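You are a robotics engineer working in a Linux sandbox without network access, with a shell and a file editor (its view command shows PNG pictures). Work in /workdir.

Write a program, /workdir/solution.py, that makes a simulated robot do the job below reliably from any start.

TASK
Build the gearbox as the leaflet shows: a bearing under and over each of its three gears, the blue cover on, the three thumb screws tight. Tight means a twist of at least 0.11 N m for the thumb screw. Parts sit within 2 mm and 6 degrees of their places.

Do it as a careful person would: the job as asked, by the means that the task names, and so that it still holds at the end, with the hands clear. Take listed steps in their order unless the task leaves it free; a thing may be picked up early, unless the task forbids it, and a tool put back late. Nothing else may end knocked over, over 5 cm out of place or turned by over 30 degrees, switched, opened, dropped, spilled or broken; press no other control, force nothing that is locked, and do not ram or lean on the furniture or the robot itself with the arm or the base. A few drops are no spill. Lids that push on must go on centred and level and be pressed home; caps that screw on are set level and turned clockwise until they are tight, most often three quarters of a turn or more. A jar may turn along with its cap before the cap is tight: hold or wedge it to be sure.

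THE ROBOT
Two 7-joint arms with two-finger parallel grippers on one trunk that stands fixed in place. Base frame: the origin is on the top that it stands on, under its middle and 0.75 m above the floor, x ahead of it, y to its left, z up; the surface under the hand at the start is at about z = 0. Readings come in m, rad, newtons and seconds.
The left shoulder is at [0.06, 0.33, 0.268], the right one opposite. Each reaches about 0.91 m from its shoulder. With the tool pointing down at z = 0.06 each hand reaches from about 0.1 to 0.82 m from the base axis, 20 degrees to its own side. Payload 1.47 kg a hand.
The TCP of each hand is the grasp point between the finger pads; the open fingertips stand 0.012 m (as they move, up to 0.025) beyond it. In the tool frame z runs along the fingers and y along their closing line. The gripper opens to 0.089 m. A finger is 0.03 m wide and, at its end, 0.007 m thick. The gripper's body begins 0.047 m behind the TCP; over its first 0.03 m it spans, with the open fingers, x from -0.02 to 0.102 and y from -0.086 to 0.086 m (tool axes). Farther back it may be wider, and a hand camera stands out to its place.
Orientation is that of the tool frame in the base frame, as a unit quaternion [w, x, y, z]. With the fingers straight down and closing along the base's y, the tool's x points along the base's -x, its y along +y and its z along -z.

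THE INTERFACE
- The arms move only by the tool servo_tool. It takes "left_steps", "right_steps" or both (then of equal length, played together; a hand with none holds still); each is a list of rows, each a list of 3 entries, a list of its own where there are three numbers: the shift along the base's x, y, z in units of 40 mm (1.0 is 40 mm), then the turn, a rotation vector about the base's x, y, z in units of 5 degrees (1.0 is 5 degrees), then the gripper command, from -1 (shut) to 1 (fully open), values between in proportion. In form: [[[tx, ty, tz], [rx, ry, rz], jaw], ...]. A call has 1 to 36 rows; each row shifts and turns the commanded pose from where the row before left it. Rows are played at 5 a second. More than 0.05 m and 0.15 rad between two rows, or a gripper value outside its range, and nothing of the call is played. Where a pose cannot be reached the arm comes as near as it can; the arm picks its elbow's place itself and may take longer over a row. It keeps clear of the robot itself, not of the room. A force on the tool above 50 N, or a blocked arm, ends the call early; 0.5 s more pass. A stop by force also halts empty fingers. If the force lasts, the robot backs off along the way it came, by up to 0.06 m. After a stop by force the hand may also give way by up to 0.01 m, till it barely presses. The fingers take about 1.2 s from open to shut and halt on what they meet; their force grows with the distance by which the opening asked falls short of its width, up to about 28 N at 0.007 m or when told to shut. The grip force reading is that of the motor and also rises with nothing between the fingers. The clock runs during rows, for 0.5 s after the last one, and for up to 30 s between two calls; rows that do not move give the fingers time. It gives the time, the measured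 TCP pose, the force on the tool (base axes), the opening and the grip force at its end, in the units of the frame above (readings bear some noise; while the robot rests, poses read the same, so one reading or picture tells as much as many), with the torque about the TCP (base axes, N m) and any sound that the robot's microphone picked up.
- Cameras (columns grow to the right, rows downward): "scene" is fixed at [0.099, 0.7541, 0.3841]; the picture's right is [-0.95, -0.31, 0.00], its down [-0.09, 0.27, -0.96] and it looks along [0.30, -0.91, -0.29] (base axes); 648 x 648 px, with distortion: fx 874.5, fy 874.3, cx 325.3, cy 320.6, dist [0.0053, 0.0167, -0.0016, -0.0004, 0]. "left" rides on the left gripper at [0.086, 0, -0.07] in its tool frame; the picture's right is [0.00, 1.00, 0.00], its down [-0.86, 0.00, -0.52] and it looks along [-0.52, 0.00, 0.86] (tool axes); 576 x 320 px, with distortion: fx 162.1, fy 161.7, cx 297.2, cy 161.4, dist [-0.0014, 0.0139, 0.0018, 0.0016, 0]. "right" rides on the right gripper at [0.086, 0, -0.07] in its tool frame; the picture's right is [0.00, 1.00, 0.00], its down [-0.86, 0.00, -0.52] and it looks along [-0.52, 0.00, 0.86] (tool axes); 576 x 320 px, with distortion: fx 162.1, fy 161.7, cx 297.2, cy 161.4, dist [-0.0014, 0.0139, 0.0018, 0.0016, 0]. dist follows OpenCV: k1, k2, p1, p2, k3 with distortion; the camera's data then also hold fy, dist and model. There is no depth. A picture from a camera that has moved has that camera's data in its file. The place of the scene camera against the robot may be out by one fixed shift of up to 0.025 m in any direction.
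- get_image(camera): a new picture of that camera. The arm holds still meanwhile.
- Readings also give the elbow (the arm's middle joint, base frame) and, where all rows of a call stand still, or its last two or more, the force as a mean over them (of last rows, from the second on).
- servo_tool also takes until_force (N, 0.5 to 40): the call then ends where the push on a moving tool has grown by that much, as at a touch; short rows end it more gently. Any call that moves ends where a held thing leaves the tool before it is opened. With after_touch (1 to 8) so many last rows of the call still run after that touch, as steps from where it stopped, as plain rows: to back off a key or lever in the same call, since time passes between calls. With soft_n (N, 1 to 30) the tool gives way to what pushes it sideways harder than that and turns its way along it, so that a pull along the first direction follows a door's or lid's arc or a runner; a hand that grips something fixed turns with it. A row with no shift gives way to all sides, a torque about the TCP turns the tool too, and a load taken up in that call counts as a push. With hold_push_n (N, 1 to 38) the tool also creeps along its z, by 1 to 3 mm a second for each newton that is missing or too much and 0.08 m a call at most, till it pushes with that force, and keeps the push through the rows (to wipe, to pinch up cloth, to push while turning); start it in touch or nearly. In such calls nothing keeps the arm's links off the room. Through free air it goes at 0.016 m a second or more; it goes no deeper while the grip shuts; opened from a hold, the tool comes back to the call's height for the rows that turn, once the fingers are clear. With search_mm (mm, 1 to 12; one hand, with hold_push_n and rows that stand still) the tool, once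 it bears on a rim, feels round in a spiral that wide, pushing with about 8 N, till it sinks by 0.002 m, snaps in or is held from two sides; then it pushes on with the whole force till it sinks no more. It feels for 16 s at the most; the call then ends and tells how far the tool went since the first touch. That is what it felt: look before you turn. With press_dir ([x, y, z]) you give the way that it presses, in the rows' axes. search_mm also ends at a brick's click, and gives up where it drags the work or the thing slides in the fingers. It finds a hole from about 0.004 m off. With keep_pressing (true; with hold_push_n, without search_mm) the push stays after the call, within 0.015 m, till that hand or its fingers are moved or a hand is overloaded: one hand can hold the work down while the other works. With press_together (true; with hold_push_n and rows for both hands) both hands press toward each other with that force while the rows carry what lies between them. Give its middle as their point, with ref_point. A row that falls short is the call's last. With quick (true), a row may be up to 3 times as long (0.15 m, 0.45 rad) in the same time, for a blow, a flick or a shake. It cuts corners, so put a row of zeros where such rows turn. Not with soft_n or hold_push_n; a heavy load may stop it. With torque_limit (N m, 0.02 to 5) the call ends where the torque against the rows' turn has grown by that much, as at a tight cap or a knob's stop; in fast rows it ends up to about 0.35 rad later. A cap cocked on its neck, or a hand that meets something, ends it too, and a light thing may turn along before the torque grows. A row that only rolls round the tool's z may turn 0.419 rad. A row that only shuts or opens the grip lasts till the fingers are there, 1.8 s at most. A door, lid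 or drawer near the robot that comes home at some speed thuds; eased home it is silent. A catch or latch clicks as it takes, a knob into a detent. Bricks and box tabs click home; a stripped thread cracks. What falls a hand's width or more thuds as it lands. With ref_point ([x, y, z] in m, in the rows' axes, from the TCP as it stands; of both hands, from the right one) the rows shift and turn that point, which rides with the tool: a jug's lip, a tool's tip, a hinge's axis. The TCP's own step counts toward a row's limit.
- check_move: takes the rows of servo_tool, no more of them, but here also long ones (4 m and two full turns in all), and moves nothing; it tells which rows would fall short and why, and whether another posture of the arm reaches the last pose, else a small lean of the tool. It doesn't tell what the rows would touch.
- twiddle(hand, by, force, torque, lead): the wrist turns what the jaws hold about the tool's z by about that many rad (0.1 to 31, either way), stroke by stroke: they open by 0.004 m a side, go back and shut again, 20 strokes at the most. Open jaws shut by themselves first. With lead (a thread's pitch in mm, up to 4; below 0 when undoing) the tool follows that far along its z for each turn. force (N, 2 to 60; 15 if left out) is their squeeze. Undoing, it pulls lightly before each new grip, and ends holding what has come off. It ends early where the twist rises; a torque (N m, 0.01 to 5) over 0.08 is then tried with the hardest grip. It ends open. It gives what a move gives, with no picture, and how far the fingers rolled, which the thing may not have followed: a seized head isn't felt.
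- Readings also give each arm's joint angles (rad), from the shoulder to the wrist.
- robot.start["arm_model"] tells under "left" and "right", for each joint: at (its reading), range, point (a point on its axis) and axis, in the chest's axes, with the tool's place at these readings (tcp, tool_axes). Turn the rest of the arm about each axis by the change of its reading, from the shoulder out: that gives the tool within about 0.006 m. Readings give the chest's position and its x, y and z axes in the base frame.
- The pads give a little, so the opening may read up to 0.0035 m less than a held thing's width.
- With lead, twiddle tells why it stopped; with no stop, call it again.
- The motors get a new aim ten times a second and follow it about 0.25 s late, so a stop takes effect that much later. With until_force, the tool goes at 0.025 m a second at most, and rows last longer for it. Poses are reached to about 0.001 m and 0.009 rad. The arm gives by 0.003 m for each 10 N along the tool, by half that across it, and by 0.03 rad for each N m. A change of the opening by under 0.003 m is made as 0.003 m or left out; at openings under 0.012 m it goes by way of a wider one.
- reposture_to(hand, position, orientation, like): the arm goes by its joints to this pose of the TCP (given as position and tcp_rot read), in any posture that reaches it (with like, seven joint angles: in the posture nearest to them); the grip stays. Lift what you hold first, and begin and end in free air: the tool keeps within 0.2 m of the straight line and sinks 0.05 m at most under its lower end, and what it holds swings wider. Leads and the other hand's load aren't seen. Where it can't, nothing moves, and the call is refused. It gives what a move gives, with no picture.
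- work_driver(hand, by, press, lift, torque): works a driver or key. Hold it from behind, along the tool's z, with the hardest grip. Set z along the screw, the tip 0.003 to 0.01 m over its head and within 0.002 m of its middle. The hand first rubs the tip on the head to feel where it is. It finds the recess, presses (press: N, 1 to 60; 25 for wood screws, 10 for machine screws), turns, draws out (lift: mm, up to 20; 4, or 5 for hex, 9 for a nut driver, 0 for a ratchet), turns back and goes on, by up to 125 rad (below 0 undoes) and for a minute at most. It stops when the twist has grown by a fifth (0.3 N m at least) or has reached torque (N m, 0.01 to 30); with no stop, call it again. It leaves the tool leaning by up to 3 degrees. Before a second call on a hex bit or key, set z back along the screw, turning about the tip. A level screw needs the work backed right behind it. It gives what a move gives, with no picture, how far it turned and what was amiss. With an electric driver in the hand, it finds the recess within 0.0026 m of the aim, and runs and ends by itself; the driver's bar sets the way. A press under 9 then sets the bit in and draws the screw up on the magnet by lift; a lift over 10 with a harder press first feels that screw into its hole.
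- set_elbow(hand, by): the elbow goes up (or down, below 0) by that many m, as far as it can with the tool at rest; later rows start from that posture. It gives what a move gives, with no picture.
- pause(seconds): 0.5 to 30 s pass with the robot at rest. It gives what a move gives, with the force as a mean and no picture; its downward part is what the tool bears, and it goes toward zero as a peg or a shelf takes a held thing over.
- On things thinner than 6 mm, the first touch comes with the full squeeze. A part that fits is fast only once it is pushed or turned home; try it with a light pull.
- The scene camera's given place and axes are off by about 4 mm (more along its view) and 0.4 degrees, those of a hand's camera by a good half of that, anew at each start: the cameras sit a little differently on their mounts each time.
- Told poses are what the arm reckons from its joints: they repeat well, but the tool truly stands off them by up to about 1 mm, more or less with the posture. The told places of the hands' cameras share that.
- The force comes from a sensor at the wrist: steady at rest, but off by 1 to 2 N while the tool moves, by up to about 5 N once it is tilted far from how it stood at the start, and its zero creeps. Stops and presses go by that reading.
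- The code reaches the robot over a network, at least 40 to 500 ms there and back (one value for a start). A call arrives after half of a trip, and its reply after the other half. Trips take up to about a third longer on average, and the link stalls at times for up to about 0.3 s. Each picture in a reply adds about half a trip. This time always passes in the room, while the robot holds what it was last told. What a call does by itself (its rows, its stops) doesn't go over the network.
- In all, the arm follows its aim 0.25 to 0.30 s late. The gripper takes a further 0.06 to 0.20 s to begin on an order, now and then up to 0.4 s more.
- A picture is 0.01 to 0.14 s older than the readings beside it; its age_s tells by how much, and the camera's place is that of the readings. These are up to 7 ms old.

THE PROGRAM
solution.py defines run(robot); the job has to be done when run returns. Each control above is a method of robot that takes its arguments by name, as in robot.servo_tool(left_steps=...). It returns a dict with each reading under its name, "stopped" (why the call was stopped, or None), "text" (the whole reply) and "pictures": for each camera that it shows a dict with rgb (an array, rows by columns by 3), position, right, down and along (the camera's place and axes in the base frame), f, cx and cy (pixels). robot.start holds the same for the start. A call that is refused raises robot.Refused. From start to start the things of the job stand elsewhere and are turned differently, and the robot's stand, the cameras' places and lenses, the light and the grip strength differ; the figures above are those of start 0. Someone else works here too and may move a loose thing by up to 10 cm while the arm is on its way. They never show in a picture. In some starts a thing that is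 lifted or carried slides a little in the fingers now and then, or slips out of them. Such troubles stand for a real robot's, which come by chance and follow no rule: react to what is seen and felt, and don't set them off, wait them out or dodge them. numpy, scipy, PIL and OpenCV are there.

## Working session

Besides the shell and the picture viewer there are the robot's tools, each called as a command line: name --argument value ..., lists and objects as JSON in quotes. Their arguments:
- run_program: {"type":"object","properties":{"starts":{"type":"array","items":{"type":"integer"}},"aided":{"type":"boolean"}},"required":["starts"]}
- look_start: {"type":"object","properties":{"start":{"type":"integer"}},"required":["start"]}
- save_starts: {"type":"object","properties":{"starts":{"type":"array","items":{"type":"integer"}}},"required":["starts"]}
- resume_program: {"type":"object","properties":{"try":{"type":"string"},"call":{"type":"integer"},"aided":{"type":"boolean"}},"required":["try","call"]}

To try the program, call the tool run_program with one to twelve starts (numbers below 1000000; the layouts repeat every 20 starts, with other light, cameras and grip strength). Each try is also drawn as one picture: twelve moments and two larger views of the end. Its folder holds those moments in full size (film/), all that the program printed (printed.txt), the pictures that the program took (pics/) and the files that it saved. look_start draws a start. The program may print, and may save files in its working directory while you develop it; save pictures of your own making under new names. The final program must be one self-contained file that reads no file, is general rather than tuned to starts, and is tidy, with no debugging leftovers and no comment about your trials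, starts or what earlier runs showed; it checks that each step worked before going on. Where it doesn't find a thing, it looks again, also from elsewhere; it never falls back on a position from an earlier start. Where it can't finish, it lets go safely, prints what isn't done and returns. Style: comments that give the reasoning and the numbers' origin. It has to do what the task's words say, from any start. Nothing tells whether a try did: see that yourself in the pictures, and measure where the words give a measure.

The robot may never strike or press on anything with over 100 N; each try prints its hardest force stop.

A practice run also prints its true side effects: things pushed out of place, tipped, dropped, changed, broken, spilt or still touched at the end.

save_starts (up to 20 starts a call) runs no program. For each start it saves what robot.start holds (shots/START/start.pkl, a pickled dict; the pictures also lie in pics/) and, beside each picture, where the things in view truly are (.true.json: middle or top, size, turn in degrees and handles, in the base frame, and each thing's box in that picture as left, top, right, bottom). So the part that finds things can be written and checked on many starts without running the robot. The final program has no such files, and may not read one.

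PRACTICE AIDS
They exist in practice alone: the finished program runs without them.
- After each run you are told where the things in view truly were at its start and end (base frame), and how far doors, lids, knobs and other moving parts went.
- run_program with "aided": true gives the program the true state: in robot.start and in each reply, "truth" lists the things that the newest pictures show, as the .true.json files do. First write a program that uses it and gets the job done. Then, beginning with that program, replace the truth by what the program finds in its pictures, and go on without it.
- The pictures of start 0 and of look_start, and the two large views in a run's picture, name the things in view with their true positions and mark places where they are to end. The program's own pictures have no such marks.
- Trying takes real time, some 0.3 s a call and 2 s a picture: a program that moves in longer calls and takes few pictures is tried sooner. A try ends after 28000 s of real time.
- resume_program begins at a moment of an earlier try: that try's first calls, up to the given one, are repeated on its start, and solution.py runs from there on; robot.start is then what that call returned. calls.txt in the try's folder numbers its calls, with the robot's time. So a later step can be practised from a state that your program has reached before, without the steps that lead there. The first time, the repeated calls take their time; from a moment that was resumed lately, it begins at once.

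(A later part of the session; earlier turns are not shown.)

```bash
cd /workdir && ls && wc -l src/*.py && cat build.sh && cat wrap.py && cat exp/parts.py exp/loose.py exp/drop.py
```

```text
build.sh
calls.py
dev.py
dv.py
ed.py
ev_rec.py
exp
exp_base.py
exp_base2.py
mos.py
pics
runs
shots
solution.py
src
start0
view
wrap.py
   123 src/10_geometry.py
   184 src/20_shapes.py
   256 src/30_vision.py
    88 src/40_room.py
   293 src/50_arm.py
   222 src/60_finding.py
    89 src/65_grips.py
   256 src/70_bench.py
   293 src/80_handling.py
   299 src/90_job.py
  2103 total
#!/bin/bash
# build.sh [exp/file.py]  -> solution.py (with the dev wrapper if an experiment is named)
cd /workdir
if [ -n "$1" ]; then cat src/*.py wrap.py "$1" > solution.py; else cat src/*.py > solution.py; fi
python3 -c "import ast;ast.parse(open('solution.py').read())" && wc -l solution.py

# ======================= development wrapper (not part of the final program)
import pickle as _pk, time as _tm, traceback as _tb
np.set_printoptions(suppress=True, precision=2, linewidth=220)
LOG = dict(views=[], notes=[], calls=[])
class _Robot:
    def __init__(s, r): s._r = r; s.start = r.start; s.Refused = r.Refused; s.n = 0; s.t = 0; s.wall = {}; s.base = 0
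    def __getattr__(s, name):
        f = getattr(s._r, name)
        def call(**kw):
            t0 = _tm.time(); out = f(**kw); s.n += 1
            s.wall[name] = s.wall.get(name, 0) + _tm.time() - t0
            s.t = out.get('time', s.t)
            if 'truth' in out and name == 'get_image': LOG.setdefault('truth', {})[s.n + s.base] = out['truth']
            if name != 'get_image': LOG['calls'].append(dict(n=s.n + s.base, name=name, kw=kw, text=out['text'] if name == 'check_move' else None, out={k: v for k, v in out.items() if k not in ('pictures', 'truth', 'text')}))
            ex = [l for l in out['text'].split('\n') if not l.startswith(('left', 'right', 'chest', 'time', 'head pan', 'stops so far') + tuple(SEEN))] if name not in ('get_image', 'check_move') else []
            ex = [l.replace("the force on the tool changed by as much as was asked; the commanded pose now lies on the row's line, as far along as the tool got", 'TOUCH') for l in ex]
            SEEN.update(l for l in ex if l.startswith('hardest'))
            if ex and ex != ['x'] and not (len(ex) == 1 and 'TOUCH' in ex[0]): print('   #%d %s:' % (s.n + s.base, name), ' | '.join(ex)[:500], file=TR, flush=True)
            return out
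        return call
SEEN = set()
TR = open('trace.txt', 'w')
def say(*a): print('#%d t%.0f' % (ROBOT.n + ROBOT.base, ROBOT.t), *a, file=TR, flush=True)
_snap = Arm.snap
_last = []
def _flush():
    for v in _last:
        LOG['views'].append(dict(call=v.call, side=v.side, opening=v.opening, p=v.pose.p, R=v.pose.R, p0=v.before.p, R0=v.before.R, mp=v.mount.p, mR=v.mount.R, reg=v.registered, tag=getattr(v, 'tag', ''),
                focal=v.focal, centre=v.centre, lens=v.lens, free=cv2.imencode('.png', (v.free * 255).astype(np.uint8))[1].tobytes()))
    _last.clear()
def _logged_snap(arm):
    _flush()
    v = _snap(arm); v.call = ROBOT.n + ROBOT.base; v.side = arm.side; v.opening = arm.opening; v.before = v.pose; v.mount = arm.mount
    _last.append(v); return v
Arm.snap = _logged_snap
def dump():
    _flush(); _pk.dump(LOG, open('log.pkl', 'wb'))
def wrapped(main):
    def run(robot):
        global ROBOT
        ROBOT = _Robot(robot); t0 = _tm.time()
        try: main(ROBOT)
        except Exception as e: _tb.print_exc(file=TR); TR.flush(); print('EXC', repr(e)[:150])
        finally:
            dump(); print('calls', ROBOT.n, 'sim', ROBOT.t, 'wall %.0f' % (_tm.time() - t0), 'cpu %.0f' % _tm.process_time(), {k: round(v) for k, v in ROBOT.wall.items()})
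    return run
def _f(x): return round(float(x), 2) if isinstance(x, (float, np.floating)) else '%s/%.0f' % (np.degrees(x[0][:2]).round(), x[1]) if isinstance(x, tuple) and len(x) == 2 and isinstance(x[0], np.ndarray) else x
def trace(*a): say(*map(_f, a))
_SH = {s.name: s for s in KIT + [LOWER_HALF]}
ALL = STEPS + SCREW_STEPS
def _P(p): return (p.p, p.R)
def _T(t): return t and (t.shape.name, _P(t.pose), t.score)
def _U(t): return t and Thing(_SH[t[0]], Pose(*t[1]), t[2])
def checkpoint(b, k):
    LOG['notes'].append(dict(k=k, call=ROBOT.n + getattr(ROBOT, 'base', 0), busy=b.busy.side, housing=_T(b.housing), loose=[_T(t) for t in b.loose], done=[ALL.index(s) for s in b.done], unfound=b.unfound,
        arms=[dict(frame=_P(a.frame), mount=_P(a.mount), foot=a.foot, error=a.error, height_error=a.height_error, asked=a.asked, load=_T(a.load), reply={k: v for k, v in a.reply.items() if k not in ('pictures', 'truth', 'arm_model')}) for a in b.arms]))
    say('=== checkpoint', k); dump()
def restore(robot, run, k):
    c = [n for n in _pk.load(open('/workdir/runs/%s/log.pkl' % run, 'rb'))['notes'] if n['k'] == k][-1]
    robot.start = _pk.load(open('/workdir/shots/0/start.pkl', 'rb')); robot.base = c['call']
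    b = Bench(robot); b.housing = _U(c['housing']); b.loose = [_U(t) for t in c['loose']]; b.done = [ALL[i] for i in c.get('done', range(len(c.get('built', []))))]
    for a, d in zip(b.arms, c['arms']):
        a.frame, a.mount, a.error, a.asked, a.load = Pose(*d["frame"]), Pose(*d["mount"]), d['error'], d['asked'], _U(d['load']); a.read(d['reply']); a.height_error = d.get('height_error', 0.0)
        if a.side == c['busy']: b.busy = a
    return b
import os as _os
TIGHTEN = None
_advance, _tighten, _prepare, _run = advance, tighten, Bench.prepare, run
_seen_k = set()
def advance(b, step):
    if step not in _seen_k: checkpoint(b, ALL.index(step)); _seen_k.add(step)
    _advance(b, step)
def tighten(b, step):
    checkpoint(b, 3 + ALL.index(step))
    if TIGHTEN is None or ALL.index(step) in TIGHTEN: _tighten(b, step)
def prepare(b):
    trace(_os.getcwd())
    _prepare(b)
    trace('MISSING', [s.name for s in b.missing()])
Bench.prepare = prepare
run = wrapped(_run)
import os as _os
TIGHTEN = None
_advance, _tighten, _prepare, _run = advance, tighten, Bench.prepare, run
_seen_k = set()
def advance(b, step):
    if step not in _seen_k: checkpoint(b, ALL.index(step)); _seen_k.add(step)
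    _advance(b, step)
def tighten(b, step):
    checkpoint(b, 3 + ALL.index(step))
    if TIGHTEN is None or ALL.index(step) in TIGHTEN: _tighten(b, step)
def prepare(b):
    trace(_os.getcwd())
    _prepare(b)
    trace('MISSING', [s.name for s in b.missing()])
Bench.prepare = prepare
run = wrapped(_run)
TIGHTEN = set()
import zlib as _z
_rng = np.random.default_rng(_z.crc32(_os.getcwd().encode()))
P_DROP = 0.25
_play, _take = Arm.play, take
_armed = [False]
def take(b, thing, plan):
    _take(b, thing, plan); _armed[0] = _rng.random() < P_DROP
def play(arm, poses, opening=None, **kw):
    if _armed[0] and arm.load and not kw and len(poses) > 4:
        _armed[0] = False
        i = _rng.integers(1, min(len(poses), 34))
        rows = arm.rows(poses[:i + 2], 0)
        for r in rows[i - 1:]: r[2] = float(np.clip(2 * (arm.gripped + 6) / FULLY_OPEN - 1, -1, 1))
        arm.read(arm.robot.servo_tool(**{arm.side + "_steps": rows}))
        trace('INJECT', arm.load.shape.name, poses[i].p, i, len(poses))
        return _play(arm, [arm.pose] * 5, 0)
    return _play(arm, poses, opening, **kw)
Arm.play = play
TIGHTEN = set()
```

```bash
cd /workdir && cat src/10_geometry.py src/20_shapes.py
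```

```text
"""Builds the gearbox in the order of its leaflet.

The cutting mat on the parts board carries a 10 mm grid.  Every hand picture is registered to
that grid, so the camera, the hand and the parts are all known in one frame, the board's, free
of the errors of the camera mount and of the arm.  Parts are found by fitting their outlines
to several pictures.  They are put in by feel, and each is checked in place before the next.

Lengths are in mm and angles in degrees.  The board's frame has its origin under the board's
middle at table level, x toward the leaflet, y to the robot's left and z up.
"""
import copy
import functools
import itertools
import re

import cv2
import numpy as np
from scipy import ndimage
from scipy.spatial import ConvexHull
from scipy.spatial.transform import Rotation

X, Y, Z = np.eye(3)
HAND_DOWN = np.diag([-1.0, 1.0, -1.0])  # fingers down, closing along y, camera toward -x


class Setback(Exception):
    """An attempt did not work out; the step may be tried again."""


class Stuck(Exception):
    """The job cannot be carried on."""


# ------------------------------------------------------------------------------- geometry

def unit(v):
    return v / np.maximum(np.linalg.norm(v, axis=-1, keepdims=True), 1e-9)


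def turn(axis, degrees):
    return Rotation.from_rotvec(np.multiply.outer(np.radians(degrees), axis)).as_matrix()


def rotation_vector(R):
    return Rotation.from_matrix(R).as_rotvec()


def angle_between(a, b):
    return np.degrees(np.arccos(np.clip(unit(a) @ unit(b), -1, 1)))


def swing(a, b):
    """The shortest rotation that takes direction a to direction b."""
    normal = np.cross(a, b)
    if np.linalg.norm(normal) < 1e-6:
        normal = np.cross(a, X if abs(a[0]) < 0.9 else Y)
    return turn(unit(normal), angle_between(a, b))


def wrap(degrees):
    return (degrees + 180) % 360 - 180


def bearing_of(v):
    return np.degrees(np.arctan2(v[1], v[0]))


def on_circle(degrees):
    a = np.radians(degrees)
    return np.stack([np.cos(a), np.sin(a), 0 * a], -1)


class Pose:
    """A frame's origin p and axes R (as columns).  Calling it maps points out of the frame."""

    def __init__(self, p=(0, 0, 0), R=None):
        self.p = np.array(p, float)
        self.R = np.eye(3) if R is None else np.array(R, float)

    def __call__(self, points):
        return np.asarray(points) @ self.R.T + self.p

    def __matmul__(self, other):
        return Pose(self(other.p), self.R @ other.R)

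    def inverse(self):
        return Pose(-self.p @ self.R, self.R.T)

    def moved(self, by):
        return Pose(self.p + by, self.R)

    def nudged(self, step):
        """Shifted by step[:3] and turned about its origin by step[3:] (radians)."""
        return Pose(self.p + step[:3], Rotation.from_rotvec(step[3:]).as_matrix() @ self.R)

    def step_from(self, other):
        return np.r_[self.p - other.p, rotation_vector(self.R @ other.R.T)]

    @property
    def axis(self):
        return self.R[:, 2]


def stiffness(shift, tilt, axes=np.eye(3)):
    """Information matrix of a pose known to so many mm and degrees along and about `axes`."""
    sigma = np.r_[np.broadcast_to(shift, 3), np.radians(np.broadcast_to(tilt, 3))]
    frame = np.kron(np.eye(2), axes)
    return frame @ np.diag(sigma ** -2.0) @ frame.T


def robust_step(J, miss, weight, prior, off_prior, scale):
    """Least squares step for J @ step = miss in which misses beyond `scale` count for little."""
    step = np.zeros(6)
    for softness in (3, 2, 1.4, 1, 1):
        w = weight / (1 + ((miss - J @ step) / (scale * softness)) ** 2) ** 2
        step = np.linalg.solve((J.T * w) @ J + prior, (J.T * w) @ miss - prior @ off_prior)
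    return step


def peak_offset(left, middle, right):
    """Where a parabola through three samples peaks, in samples from the middle one."""
    return np.clip(0.5 * (left - right) / np.minimum(left - 2 * middle + right, -1e-9), -1, 1)


# --------------------------------------------------------------- the kit and the gripper
# All sizes are those of the kit itself, measured against the mat's grid.

MAT = 16.0                               # height of the board's top
BOARD_HALF = np.array([140.0, 260.0])
DIFF_SEAT, IDLER_SEAT, TOP_SEAT = (0, 28), (0, -11), (0, -35)
BOSSES = [(0, 66), (-33, -30), (33, -30)]
FLOOR, POCKET_RIM, WALL_RIM = 19.0, 23.0, 29.0
SMALL_POSTS = [(-25, -125), (-85, -125), (-25, -175), (-85, -175)]
LARGE_POSTS = [(-85, 130), (-85, 190)]
POST_TOP = 24.0                          # where a bearing rests on its post


class Turned:
    """A part that is round about its z axis, with its origin at the middle of its lower end.

    steps are its cylinders (radius, from, to), and bore is the radius of a hole through them;
    rings are further circles on its end faces (radius, height, +1 if facing up).  A polished
    part's underside mirrors the ground, so that no edge shows there.
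    """

    def __init__(self, name, steps, bore=0, rings=(), polished=False):
        self.name, self.steps, self.bore, self.polished = name, np.array(steps, float), bore, polished
        self.reversible = len(steps) == 1
        self.length, self.radius = self.steps[:, 2].max(), self.steps[:, 0].max()
        self.middle = Z * self.length / 2
        # On level ground it can only rest on a side of its profile's convex hull.
        hull = ConvexHull([(side * r, h) for r, *ends in steps for h in ends for side in (-1, 1)])
        self.rests = sorted(set(np.round(np.degrees(np.arccos(-hull.equations[:, 1])), 1)))
        circles = [(r, h, 0) for r, *ends in steps for h in ends] + list(rings)
        circles += [(bore, self.steps[0, 1], -1), (bore, self.length, 1)] if bore else []
        rows = []
        for r, h, facing in circles:
            count = 2 * max(4, int(np.pi * r / 2.2))
            rows += [(r, a, h, facing) for a in (np.arange(count) + 0.5) * 2 * np.pi / count]
        self.circle_count = len(rows)
        for r, low, high in steps:
            heights = np.linspace(low + 1, high - 1, max(2, int((high - low) / 2.2)))
            rows += [(r, side, h, 0) for side in (-1, 1) for h in heights]
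        self.marks = np.array(rows).T
        self.blocks = [np.concatenate([on_circle(np.arange(0, 360, 22.5)) * r + Z * h for h in ends])
                       for r, *ends in steps]
        self.skin = np.concatenate([on_circle(np.arange(0, 360, 90 / np.ceil(r / 2))) * r + Z * h
                                    for r, low, high in steps
                                    for h in np.linspace(low, high, int((high - low) / 4) + 2)])
        # Points just under its outer and its inner surface.
        out = unit(self.skin * (1, 1, 0))
        self.flesh = np.r_[self.skin - 1.2 * out, (self.skin * Z + (bore + 1.2) * out)[:len(out) * bool(bore)]]

    def contains(self, points, margin):
        """Which of the points lie in its material, if that is grown by `margin`."""
        r, h = np.hypot(points[:, 0], points[:, 1])[:, None], points[:, 2:]
        radius, low, high = self.steps.T
        hollow = r < self.bore - margin * bool(self.bore)
        return np.any((r < radius + margin) & (h > low - margin) & (h < high + margin) & ~hollow, 1)

    def outline(self, p, R, eye):
        """Edge points, their tangents and whether `eye` sees them, for a stack of poses."""
        r, a, h, facing = self.marks
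        axis = R[:, :, 2]
        eye_h = np.sum((eye - p) * axis, 1)[:, None]
        across = eye - p - eye_h * axis
        eye_r = np.linalg.norm(across, axis=1)[:, None] + 1e-6
        frame = np.stack([unit(across), np.cross(axis, unit(across)), axis], 1)
        flank = np.arange(len(r)) >= self.circle_count
        a = np.where(flank, a * np.arccos(np.minimum(r / eye_r, 1)), a)
        x, y = r * np.cos(a), r * np.sin(a)
        seen = (facing * (eye_h - h) >= 0) & (~flank | (eye_r > r))
        if self.polished:
            seen &= flank | (x * frame[:, 0, 2:] + y * frame[:, 1, 2:] > -0.2 * r)
        dx, dy, dh = eye_r - x, -y, eye_h - h + 1e-6
        square = dx * dx + dy * dy + 1e-9
        nearest = -(x * dx + y * dy) / square
        for radius, low, high in self.steps + (-0.15, 0.15, -0.15):
            # The line of sight is inside this cylinder from `enter` to `leave`.
            half = np.sqrt(np.maximum(nearest ** 2 - (x * x + y * y - radius ** 2) / square, 0))
            ends = (low - h) / dh, (high - h) / dh
            enter = np.maximum(np.maximum(nearest - half, np.minimum(*ends)), 0)
            leave = np.minimum(nearest + half, np.maximum(*ends))
            seen &= leave <= enter
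        tangent = np.where(flank[:, None], Z, np.stack([-np.sin(a), np.cos(a), 0 * a], -1))
        return np.stack([x, y, h + 0 * x], -1) @ frame + p[:, None], tangent @ frame, seen


class Casing:
    """A part that is not round: loops of edges that face up, and the convex blocks it is made of."""

    reversible, rests = False, [0.0]

    def __init__(self, name, loops, blocks, middle):
        self.name, self.blocks, self.middle = name, blocks, np.array(middle, float)
        self.skin = np.concatenate([(block * t + np.roll(block, 1, 0) * (1 - t))
                                    for block in blocks for t in (0.25, 0.5, 0.75, 1)])
        self.flesh = self.skin
        points, tangents = [], []
        for loop in loops:
            for a, b in zip(loop, np.roll(loop, -1, 0)):
                count = max(1, round(np.linalg.norm(b - a) / 2.5))
                points += [a + (b - a) * (i + 0.5) / count for i in range(count)]
                tangents += [unit(b - a)] * count
        self.points, self.tangents = np.array(points), np.array(tangents)

    def outline(self, p, R, eye):
        points = self.points @ R.transpose(0, 2, 1) + p[:, None]
        seen = np.sum((eye - points) * R[:, None, :, 2], -1) > 0
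        return points, self.tangents @ R.transpose(0, 2, 1), seen


def ring(x, y, radius, z):
    """A polygon whose sides touch the circle, so that their middles lie on it."""
    count = max(10, int(radius * 2.5))
    return on_circle(np.arange(count) * 360 / count) * radius / np.cos(np.pi / count) + (x, y, z)


def wall(inset, z):
    """The housing's outline: two halves of sixteen-sided figures round the outer gears."""
    half = on_circle(np.linspace(0, 180, 9))
    return np.r_[half * (31 - inset) + (*DIFF_SEAT, z), -half * (25 - inset) + (*TOP_SEAT, z)]


def box(x0, x1, y0, y1, z0, z1, spacing=np.inf):
    """Points on a box's faces; without a spacing, its corners."""
    ticks = [np.linspace(a, b, 2 + int(abs(b - a) / spacing)) for a, b in ((x0, x1), (y0, y1), (z0, z1))]
    points = np.array(list(itertools.product(*ticks)))
    return points[np.any((points == (x0, y0, z0)) | (points == (x1, y1, z1)), 1)]


def on_faces(radii, low, high):
    return [(radius, height, facing) for radius in radii for height, facing in ((low, -1), (high, 1))]


SMALL_BEARING = Turned("small bearing", [(9.5, 0, 7)], 5, on_faces((6.6, 8), 0, 7))
LARGE_BEARING = Turned("large bearing", [(12, 0, 7)], 7.5, on_faces((9.1, 10.4), 0, 7))
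IDLER_SHAFT = Turned("idler shaft", [(4.7, 0, 23.7)], polished=True)
IDLER_GEAR = Turned("idler gear", [(14.4, 0, 10)], 4.9, on_faces((12.6,), 0, 10))
DIFF_GEAR = Turned("differential gear", [(7.2, 0, 7), (25.5, 7, 17), (7.2, 17, 32.7)])
TOP_SHAFT = Turned("top shaft", [(4.7, 0, 7), (10.5, 7, 17), (4.7, 17, 29), (3.2, 29, 43.6)],
                   rings=on_faces((8.5,), 7, 17))
SCREW = Turned("thumb screw", [(2, 0, 26), (8, 26, 36)], polished=True)

LOWER_HALF = Casing(
    "lower half",
    [wall(0, WALL_RIM), wall(2.5, WALL_RIM)]
    + [ring(*b, r, z) for b in BOSSES for r, z in ((6.25, WALL_RIM), (2.5, WALL_RIM - 0.8))],
    [np.r_[wall(0, MAT), wall(0, POCKET_RIM)]]
    + [np.concatenate([wall(inset, z)[[i - 1, i]] for inset in (0, 2.5) for z in (MAT, WALL_RIM)])
       for i in range(18)]
    + [np.r_[ring(*b, 6.25, MAT), ring(*b, 6.25, WALL_RIM)] for b in BOSSES],
    (0, 6, WALL_RIM))

PLANK = box(-BOARD_HALF[0], BOARD_HALF[0], -BOARD_HALF[1], BOARD_HALF[1], 0, MAT)
BOARD = Casing("board", [PLANK[[0, 2, 6, 4]], PLANK[[1, 3, 7, 5]]], [PLANK], (0, 0, MAT))

COVER_TOP = 17.5
HANDLE = (-7, 7, -7.5, 10, COVER_TOP, 32)
COVER = Casing(
    "cover",
    [wall(0, COVER_TOP), ring(*DIFF_SEAT, 7.8, COVER_TOP), ring(*TOP_SEAT, 5.2, COVER_TOP),
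     box(*HANDLE)[[1, 3, 7, 5]]] + [ring(*b, 6.4, COVER_TOP) for b in BOSSES],
    [np.r_[wall(0, 0), wall(0, COVER_TOP)], box(*HANDLE)]
    + [np.r_[ring(*b, 6.4, 0), ring(*b, 6.4, COVER_TOP)] for b in BOSSES],
    (0, 6, COVER_TOP))


def fingertip(opening):
    """How far the fingertips stand beyond the TCP: they swing on 55 mm links."""
    return np.sqrt(55 ** 2 - (opening / 2 - 9) ** 2) - 30.04


def finger_boxes(opening):
    """Each finger's pad and the rib on its back, in the tool frame."""
    tip, half = fingertip(opening), opening / 2
    return [(-width, width, side * half, side * (half + thick), tip - 38, tip - short)
            for side in (-1, 1) for width, thick, short in ((15, 7, 0), (6, 13, 8))]


def hand_boxes(opening):
    """The fingers' links, the gripper's body, the camera and the wrist, in the tool frame."""
    tip, half = fingertip(opening), opening / 2
    links = [(-15, 15, side * inner, side * (half + reach), -60, tip - short)
             for side in (-1, 1) for inner, reach, short in ((half, 20, 32), (10, 41, 56))]
    return links + [(-22, 22, -45, 45, -77, -47), (-38, 38, -52, 52, -160, -70),
                    (38, 104, -22, 22, -110, -57), (-60, 60, -60, 60, -300, -160)]
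```

```bash
cd /workdir && cat src/30_vision.py src/40_room.py
```

```text
# --------------------------------------------------------------------------------- vision

def greenish(rgb):
    """Where a picture shows the mat.  Ratios of the colours do not change with the light."""
    r, g, b = np.log(cv2.GaussianBlur(rgb.astype(np.float32), (0, 0), 0.8) + 4).transpose(2, 0, 1)
    return (g - r > 0.12) & (g - b > 0.04) & (g - b < 1.1 * (g - r))


def as_complex(pairs):
    return np.ascontiguousarray(pairs, np.float32).view(np.complex64)[..., 0]


def as_pairs(numbers):
    return numbers[..., None].view(np.float32)


def eighth(doubled):
    """Which of eight directions an edge has, from its doubled angle."""
    return np.round(np.angle(doubled) * 4 / np.pi).astype(int) % 8


def sample(image, uv):
    """The image's values at any array of pixel places; 0 outside it."""
    count = uv.size // 2
    rows = np.zeros((count // 1024 + 1, 1024, 2), np.float32)  # remap takes 32767 a side at most
    rows.reshape(-1, 2)[:count] = uv.reshape(-1, 2)
    values = cv2.remap(image, rows, None, cv2.INTER_LINEAR)
    return values.reshape(-1, *image.shape[2:])[:count].reshape(uv.shape[:-1] + image.shape[2:])


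def told_camera(picture):
    """The camera's pose in the base frame, as the robot tells it."""
    axes = np.array([picture["right"], picture["down"], picture["along"]]).T
    return Pose(np.multiply(picture["position"], 1000), Rotation.from_matrix(axes).as_matrix())


class View:
    """A picture, the pose of its camera, and the maps that are worked out from it."""

    def __init__(self, picture, pose):
        self.rgb, self.pose = picture["rgb"], pose
        self.focal = np.array([picture["f"], picture.get("fy", picture["f"])])
        self.centre = np.array([picture["cx"], picture["cy"]])
        self.lens = np.array(picture.get("dist", np.zeros(5)), float)
        self.free = np.zeros(self.rgb.shape[:2], np.float32)  # 1 where nothing is in the way
        self.free[3:-3, 3:-3] = 1
        self.relief = None                                    # things that may hide others
        self.known = np.zeros((8, *self.free.shape), np.uint8)  # their edges, by direction
        self.novel = np.ones_like(self.free)                  # 0 where the picture shows such an edge
        self.registered = False
        # In the logarithm an edge is as strong in shade as in light; 25 keeps grain in the
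        # darkest parts from counting as edges.
        tone = cv2.GaussianBlur(np.log(self.rgb.astype(np.float32) + 25), (0, 0), 0.6)
        # Changes of hue count for more than changes of brightness, which glints and shadows make too.
        stressed = tone + 2 * (tone - tone.mean(2, keepdims=True))
        self.slopes = [cv2.Scharr(stressed, -1, dx, 1 - dx, scale=1 / 32) for dx in (1, 0)]
        gx, gy = self.slopes
        xx, yy, xy = (cv2.GaussianBlur(np.mean(m, 2), (0, 0), 0.7) for m in (gx * gx, gy * gy, gx * gy))
        self.faint = max(0.03, 2.5 * float(np.sqrt(np.median(xx + yy))))
        # Edge directions as doubled angles: length 1 on a clear edge and 0 on an even surface.
        edges = np.dstack([xx - yy, 2 * xy]) / (xx + yy + self.faint ** 2)[..., None]
        self.edges = as_complex(cv2.GaussianBlur(edges, (0, 0), 0.8))

    def project(self, points):
        q = (np.asarray(points) - self.pose.p) @ self.pose.R
        depth = np.maximum(q[..., 2], 1e-3)
        x, y = np.clip(q[..., 0] / depth, -4, 4), np.clip(q[..., 1] / depth, -4, 4)
        k1, k2, p1, p2, k3 = self.lens
        r2 = x * x + y * y
        gain = 1 + r2 * (k1 + r2 * (k2 + r2 * k3))
        bent = np.stack([x * gain + 2 * p1 * x * y + p2 * (r2 + 2 * x * x),
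                         y * gain + 2 * p2 * x * y + p1 * (r2 + 2 * y * y)], -1)
        return np.where((r2 < 6)[..., None], bent * self.focal + self.centre, -100)

    def sees(self, points):
        return sample(self.free, self.project(points)) > 0.99

    def hide(self, points, margin=2):
        """Marks what lies behind a convex thing as not seen."""
        uv = self.project(points)
        uv = uv[uv[:, 0] != -100]
        if len(uv) > 2:
            hull = cv2.convexHull(np.round(uv).astype(np.int32))
            cv2.fillConvexPoly(self.free, hull, 0)
            cv2.polylines(self.free, [hull], True, 0, 2 * margin + 1)

    def discount(self, things):
        """Keeps the edges of known things from passing for another's.  Edges that cross them still count."""
        uv, along = (np.concatenate(m) for m in zip(*(self.showing(thing.shape, thing.pose)[1:] for thing in things)))
        strokes = np.round(8 * np.stack([uv - 1.3 * along, uv + 1.3 * along], 1)).astype(np.int32)
        self.known = np.zeros_like(self.known)
        for index, layer in enumerate(self.known):
            parallel = (as_complex(unit(along)) ** 2 * np.exp(-0.25j * np.pi * index)).real > 0.7
            cv2.polylines(layer, strokes[parallel], False, 1, 2, shift=3)
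        unknown = 1 - np.take_along_axis(self.known, eighth(-self.edges)[None], 0)[0]
        self.novel = self.novel * unknown

    def ridges(self):
        """For x and for y: how much brighter the mat is than beside it, at 0.5 mm steps along
        that axis in each 10 mm strip, and where the mat shows at all."""
        xs, ys = (np.arange(-h, h + 0.1, 0.5) for h in BOARD_HALF)
        uv = self.project(np.stack(np.broadcast_arrays(xs[:, None], ys, MAT), -1)).astype(np.float32)
        mat = cv2.erode(greenish(self.rgb) * self.free, np.ones((3, 3)))
        grey = np.log(self.rgb.astype(np.float32).mean(2) + 4)
        grey, mat = cv2.remap(grey, uv, None, cv2.INTER_CUBIC), cv2.remap(mat, uv, None, cv2.INTER_LINEAR)
        for image, clear in ((grey, mat > 0.9), (grey.T, mat.T > 0.9)):
            strips = (len(image), -1, 20)
            profile = image[:, :-1].reshape(strips)[:, :, 3:18].mean(2)
            yield (ndimage.gaussian_filter1d(profile, 1.3, 0) - ndimage.gaussian_filter1d(profile, 3, 0),
                   ndimage.minimum_filter1d(clear[:, :-1].reshape(strips).all(2), 17, 0))

    def grid_offset(self):
        """By how much the grid appears shifted, up to 25 mm: every fifth line is a bolder one."""
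        offset = np.zeros(3)
        for axis, (ridge, clear) in enumerate(self.ridges()):
            phase = (np.arange(len(ridge)) - int(2 * BOARD_HALF[axis])) % 100
            folded = np.bincount(phase, np.sum(ridge * clear, 1)) / (np.bincount(phase, clear.sum(1)) + 5)
            offset[axis] = wrap(3.6 * np.argmax(folded + np.tile(folded.reshape(5, 20).mean(0), 5))) / 7.2
        return offset

    def grid_lines(self, reach):
        """Each visible 10 mm piece of a grid line: its axis, its true place, where it appears."""
        found, n = [], round(reach * 2)
        for axis, (ridge, clear) in enumerate(self.ridges()):
            lines = np.arange(20, len(ridge) - 19, 20)
            window = ridge[lines[:, None] + np.arange(-n, n + 1)]
            best = window.argmax(1)
            i, j = np.nonzero(clear[lines] & (best > 0) & (best < 2 * n) & (window.max(1) > 0.003))
            k = best[i, j]
            place = lines[i] / 2 - BOARD_HALF[axis]
            appears = np.full((len(i), 3), MAT)
            appears[:, axis] = place + (k - n + peak_offset(*(window[i, k + d, j] for d in (-1, 0, 1)))) / 2
            appears[:, 1 - axis] = j * 10 + 5 - BOARD_HALF[1 - axis]
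            found.append((np.full(len(i), axis), place, appears))
        return [np.concatenate(column) for column in zip(*found)]

    def align(self, prior, reaches):
        """Moves the camera until the grid lines fall in place.  Gives how many pieces of line then
        lie where they should, or 0 if that is not most of them."""
        expected = self.pose
        for reach in reaches:
            axis, place, appears = self.grid_lines(reach)
            if min(np.sum(axis == 0), np.sum(axis == 1)) < 30:
                return 0
            across, ray, row = np.eye(3)[axis], appears - self.pose.p, np.arange(len(axis))
            pixel = 1 / np.linalg.norm(self.project(appears + across) - self.project(appears), axis=1)
            sigma = np.hypot(0.2 * pixel, 0.15)
            slide = across - Z * (ray[row, axis] / ray[:, 2])[:, None]
            J = np.hstack([slide, np.cross(ray, slide)]) / sigma[:, None]
            miss = (place - appears[row, axis]) / sigma
            step = robust_step(J, miss, 0.2, prior, self.pose.step_from(expected), max(2, 1.2 * reach))
            self.pose = self.pose.nudged(step)
        matched = abs(miss - J @ step) < 1.2
        return matched.sum() * (matched.mean() > 0.5)

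    def register(self, rough):
        """Corrects the camera's pose by the grid.  It is known to 1.5 mm beforehand, or, if `rough`,
        not even to within one square; a wrong height then puts the far lines out of step, so
        several heights are tried."""
        expected, trials = self.pose, [(0, self.pose)]
        for rise in (0, -3, 3, -6, 6) if rough else (0,):
            self.pose = expected.moved(Z * rise)
            if rough:
                self.pose = self.pose.moved(-self.grid_offset())
            matched = self.align(stiffness(5, 0.8), (4.5, 3.5, 2, 2)) if rough else self.align(stiffness(1.5, 0.25), (3.5, 2))
            trials.append((matched, self.pose))
        matched, self.pose = max(trials, key=lambda trial: trial[0])
        self.registered = bool(matched)
        return self.registered

    def outline(self, shape, p, R):
        """A shape's edge points, their pixels, 1 mm along the edge in pixels, and which show."""
        points, tangents, seen = shape.outline(p, R, self.pose.p)
        uv = self.project(points)
        return points, uv, (self.project(points + 0.2 * tangents) - uv) * 5, seen

    def showing(self, shape, pose):
        """The same for one pose, and only for the points that lie in the picture and are not hidden."""
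        points, uv, along, seen = self.outline(shape, pose.p[None], pose.R[None])
        seen &= np.all((uv > 0) & (uv < self.free.shape[::-1]), -1) & (abs(along).max(-1) < 20)
        if self.relief:
            seen &= ~self.relief.hides(points[0], self.pose.p)
        return points[seen], uv[seen], along[seen]

    def probe(self, shape, pose, offsets):
        """For each visible edge point: its place, its normal, whether no known edge runs there, and,
        at each offset across it (in pixels), how steeply the picture changes and how clearly that
        is an edge of the right direction (-1 to 1)."""
        points, uv, along = self.showing(shape, pose)
        free = sample(self.free, uv) > 0.99
        points, uv, along = points[free], uv[free], along[free]
        column, row = np.round(uv).astype(int).T
        novel = self.known[eighth(as_complex(along) ** 2), row, column] == 0
        normals = unit(along[:, ::-1] * (-1, 1))
        probes = uv[:, None] + normals[:, None] * np.reshape(offsets, (-1, 1))
        # Three samples a third of a gear tooth apart smooth the teeth away.
        gx, gy = (sum(sample(g, probes + k * along[:, None]) for k in (-1.05, 0, 1.05)) / 3 for g in self.slopes)
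        nx, ny = normals.T[..., None, None]
        across, lengthwise = np.mean((gx * nx + gy * ny) ** 2, 2), np.mean((gx * ny - gy * nx) ** 2, 2)
        return points, normals, novel, np.sqrt(across), (across - lengthwise) / (across + lengthwise + self.faint ** 2)


def agreement(shape, pose, views):
    """How well the pictures' edges follow the outline: 0 by chance, toward 1 on the part."""
    probes = [view.probe(shape, pose, [0]) for view in views]
    clear = np.concatenate([[]] + [clear[novel, 0] for _, _, novel, _, clear in probes])
    return float(clear.sum() / max(len(clear), 30))


def likeness(shape, pose, views):
    """The agreement, but no more than twice that of the stretches that run across the main
    direction: a few long straight edges would otherwise pass for a part seen from its side."""
    crossing = [[]]
    for view in views:
        _, normals, _, _, clear = view.probe(shape, pose, [0])
        direction = as_complex(normals) ** 2
        main = direction @ np.maximum(clear[:, 0], 0)
        crossing.append(clear[(direction * np.conj(main)).real < 0, 0])
    crossing = np.concatenate(crossing)
    return min(agreement(shape, pose, views), 2 * float(crossing.sum()) / max(len(crossing), 15))


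def fit(shape, pose, views, shift, tilt, axes=np.eye(3)):
    """The pose near the given one that lays the outline best on the pictures' edges.

    shift (mm) and tilt (degrees) say how far off the pose may be, along and about `axes`.
    Polished parts are full of glints that would trap a nearest-edge fit, so steps are drawn at
    random, and their spread is narrowed round the best ones.
    """
    pivot, random = Pose(shape.middle), np.random.default_rng(0)
    now = first = pose @ pivot
    sigma = np.r_[np.broadcast_to(shift, 3), np.radians(np.broadcast_to(tilt, 3))]
    basis = np.kron(np.eye(2), axes) * sigma
    offsets = np.arange(-7, 7.1, 0.25)
    done = np.zeros(6)
    for spread in (1.0, 0.25):
        J, merit = [np.zeros((0, 6))], [np.zeros((0, len(offsets)))]
        for view in views:
            points, normals, novel, slope, clear = view.probe(shape, now @ pivot.inverse(), offsets)
            crest = slope / (ndimage.maximum_filter1d(slope, 9, 1) + 1e-6)
            merit.append(np.maximum(clear, 0) * slope ** 0.3 * crest ** 3 * (0.4 + 0.6 * novel[:, None]))
            moves = view.project(points + 0.1 * np.eye(3)[:, None]) - view.project(points)
            pull = 10 * np.sum(moves * normals, 2).T
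            J.append(np.hstack([pull, np.cross(points - now.p, pull)]))
        J, merit = np.vstack(J) @ basis, np.vstack(merit).astype(np.float32)
        mean, scatter = np.zeros(6), spread * np.eye(6)
        for _ in range(7 if len(J) else 0):
            steps = mean + random.standard_normal((500, 6)) @ scatter.T
            places = np.dstack(np.broadcast_arrays(4 * (steps @ J.T - offsets[0]), np.arange(len(J))))
            score = sample(merit, places).sum(1) - 0.4 * np.sum((done + steps) ** 2, 1)
            best = steps[np.argsort(-score)[:25]]
            mean, scatter = best.mean(0), np.linalg.cholesky(1.3 * np.cov(best.T) + 1e-8 * np.eye(6))
        done += mean
        now = first.nudged(basis @ done)
    return now @ pivot.inverse()

# ------------------------------------------------------------------------------- the room

class Thing:
    """A part and where it was last seen."""

    def __init__(self, shape, pose, score=1.0):
        self.shape, self.pose, self.score = shape, pose, score
        self.failed = []   # hand poses in which taking it did not work
        self.dragged = []  # bearings toward which it has been dragged

    @property
    def middle(self):
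        return self.pose(self.shape.middle)


def ground(points):
    """The height of the board or the table under points."""
    return MAT * np.all(abs(np.asarray(points)[..., :2]) <= BOARD_HALF, -1)


def fixtures(places, steps, bore=0):
    return [Thing(Turned("fixture", steps, bore), Pose((*place, MAT))) for place in places]


# What is fixed to the board: the posts with their pins, the pegs round the housing and the rims
# of its pockets, three sleeves and three rings.
FIXTURES = (fixtures(SMALL_POSTS, [(7.5, 0, 8), (4.7, 8, 11)]) + fixtures(LARGE_POSTS, [(10, 0, 8), (7.2, 8, 11)])
            + fixtures([(s * x, y) for s in (-1, 1) for x, y in ((35.6, 28), (25.3, 53), (21, -56))], [(4, 0, 8)])
            + fixtures([TOP_SEAT, IDLER_SEAT], [(10.8, 3, 7)], 9.7) + fixtures([DIFF_SEAT], [(13.3, 3, 7)], 12.2)
            + fixtures([(-95, y) for y in (-55, 0, 55)], [(6.5, 0, 14)], 2.3) + fixtures([(0, 135)], [(11.5, 0, 5)], 7.6)
            + fixtures([(85, 135)], [(9, 0, 5)], 5.2) + fixtures([(-15, 205)], [(9, 0, 7)], 5.2))


def blocks_of(things):
    return [thing.pose(block) for thing in things for block in thing.shape.blocks]


class Relief:
    """The height of whatever stands at each place, in 1 mm cells, to keep the hands off it."""

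    CORNER, SIZE = np.array([-520, -800]), (1100, 1600)

    def __init__(self, things):
        x, y = np.arange(self.SIZE[0])[:, None] + self.CORNER[0], np.arange(self.SIZE[1]) + self.CORNER[1]
        # The leaflet leans back from a foot 20 mm behind the board; there is a bin to the left
        # and a wall to the right.
        self.heights = np.float32(np.clip((x - 160) / 0.728, 0, 270)) * (abs(y) < 270)
        self.heights[(y > 420) & (x > -165)] = 115
        self.heights[:, y < -635] = 900
        for block in [PLANK] + blocks_of(FIXTURES + things):
            self.add(block)
        self.widened = {}
        self.turned = [thing for thing in FIXTURES + things if isinstance(thing.shape, Turned)]

    def add(self, block):
        cells = np.clip(np.round(block[:, :2] - self.CORNER), 0, np.subtract(self.SIZE, 1)).astype(np.int32)
        low, high = cells.min(0), cells.max(0) + 1
        patch = np.zeros(high - low, np.float32)
        cv2.fillConvexPoly(patch, cv2.convexHull((cells - low)[:, ::-1].copy()), float(block[:, 2].max()))
        window = self.heights[low[0]:high[0], low[1]:high[1]]
        np.maximum(window, patch, out=window)

    def headroom(self, points, margin):
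        """How far the points are above everything that lies within `margin` mm to their side."""
        if margin not in self.widened:
            disc = cv2.getStructuringElement(cv2.MORPH_ELLIPSE, (2 * margin + 1,) * 2)
            self.widened[margin] = cv2.dilate(self.heights, disc)
        cells = np.round(points[..., 1::-1] - self.CORNER[::-1])
        return (points[..., 2] - sample(self.widened[margin], cells)).min(-1)

    def clash(self, thing):
        """The share of a thing that would lie inside one of the round things here."""
        flesh = thing.pose(thing.shape.flesh)
        return max([0] + [other.shape.contains(other.pose.inverse()(flesh), -0.5).mean() for other in self.turned
                          if np.linalg.norm(other.middle - thing.middle) < 30])

    def hides(self, points, eye):
        """Which of the points have something between them and the eye."""
        rays = points[:, None] + unit(eye - points)[:, None] * np.reshape((2, 4, 7, 11, 16, 22, 29, 37), (-1, 1))
        return self.headroom(rays, 0) < -0.5


@functools.lru_cache(None)
def hand_points(opening):
    """Points all over the fingers, and all over the rest of the hand, in the tool frame."""
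    return (np.concatenate([box(*b, spacing=4) for b in finger_boxes(opening)]),
            np.concatenate([box(*b, spacing=14) for b in hand_boxes(opening)]))
```

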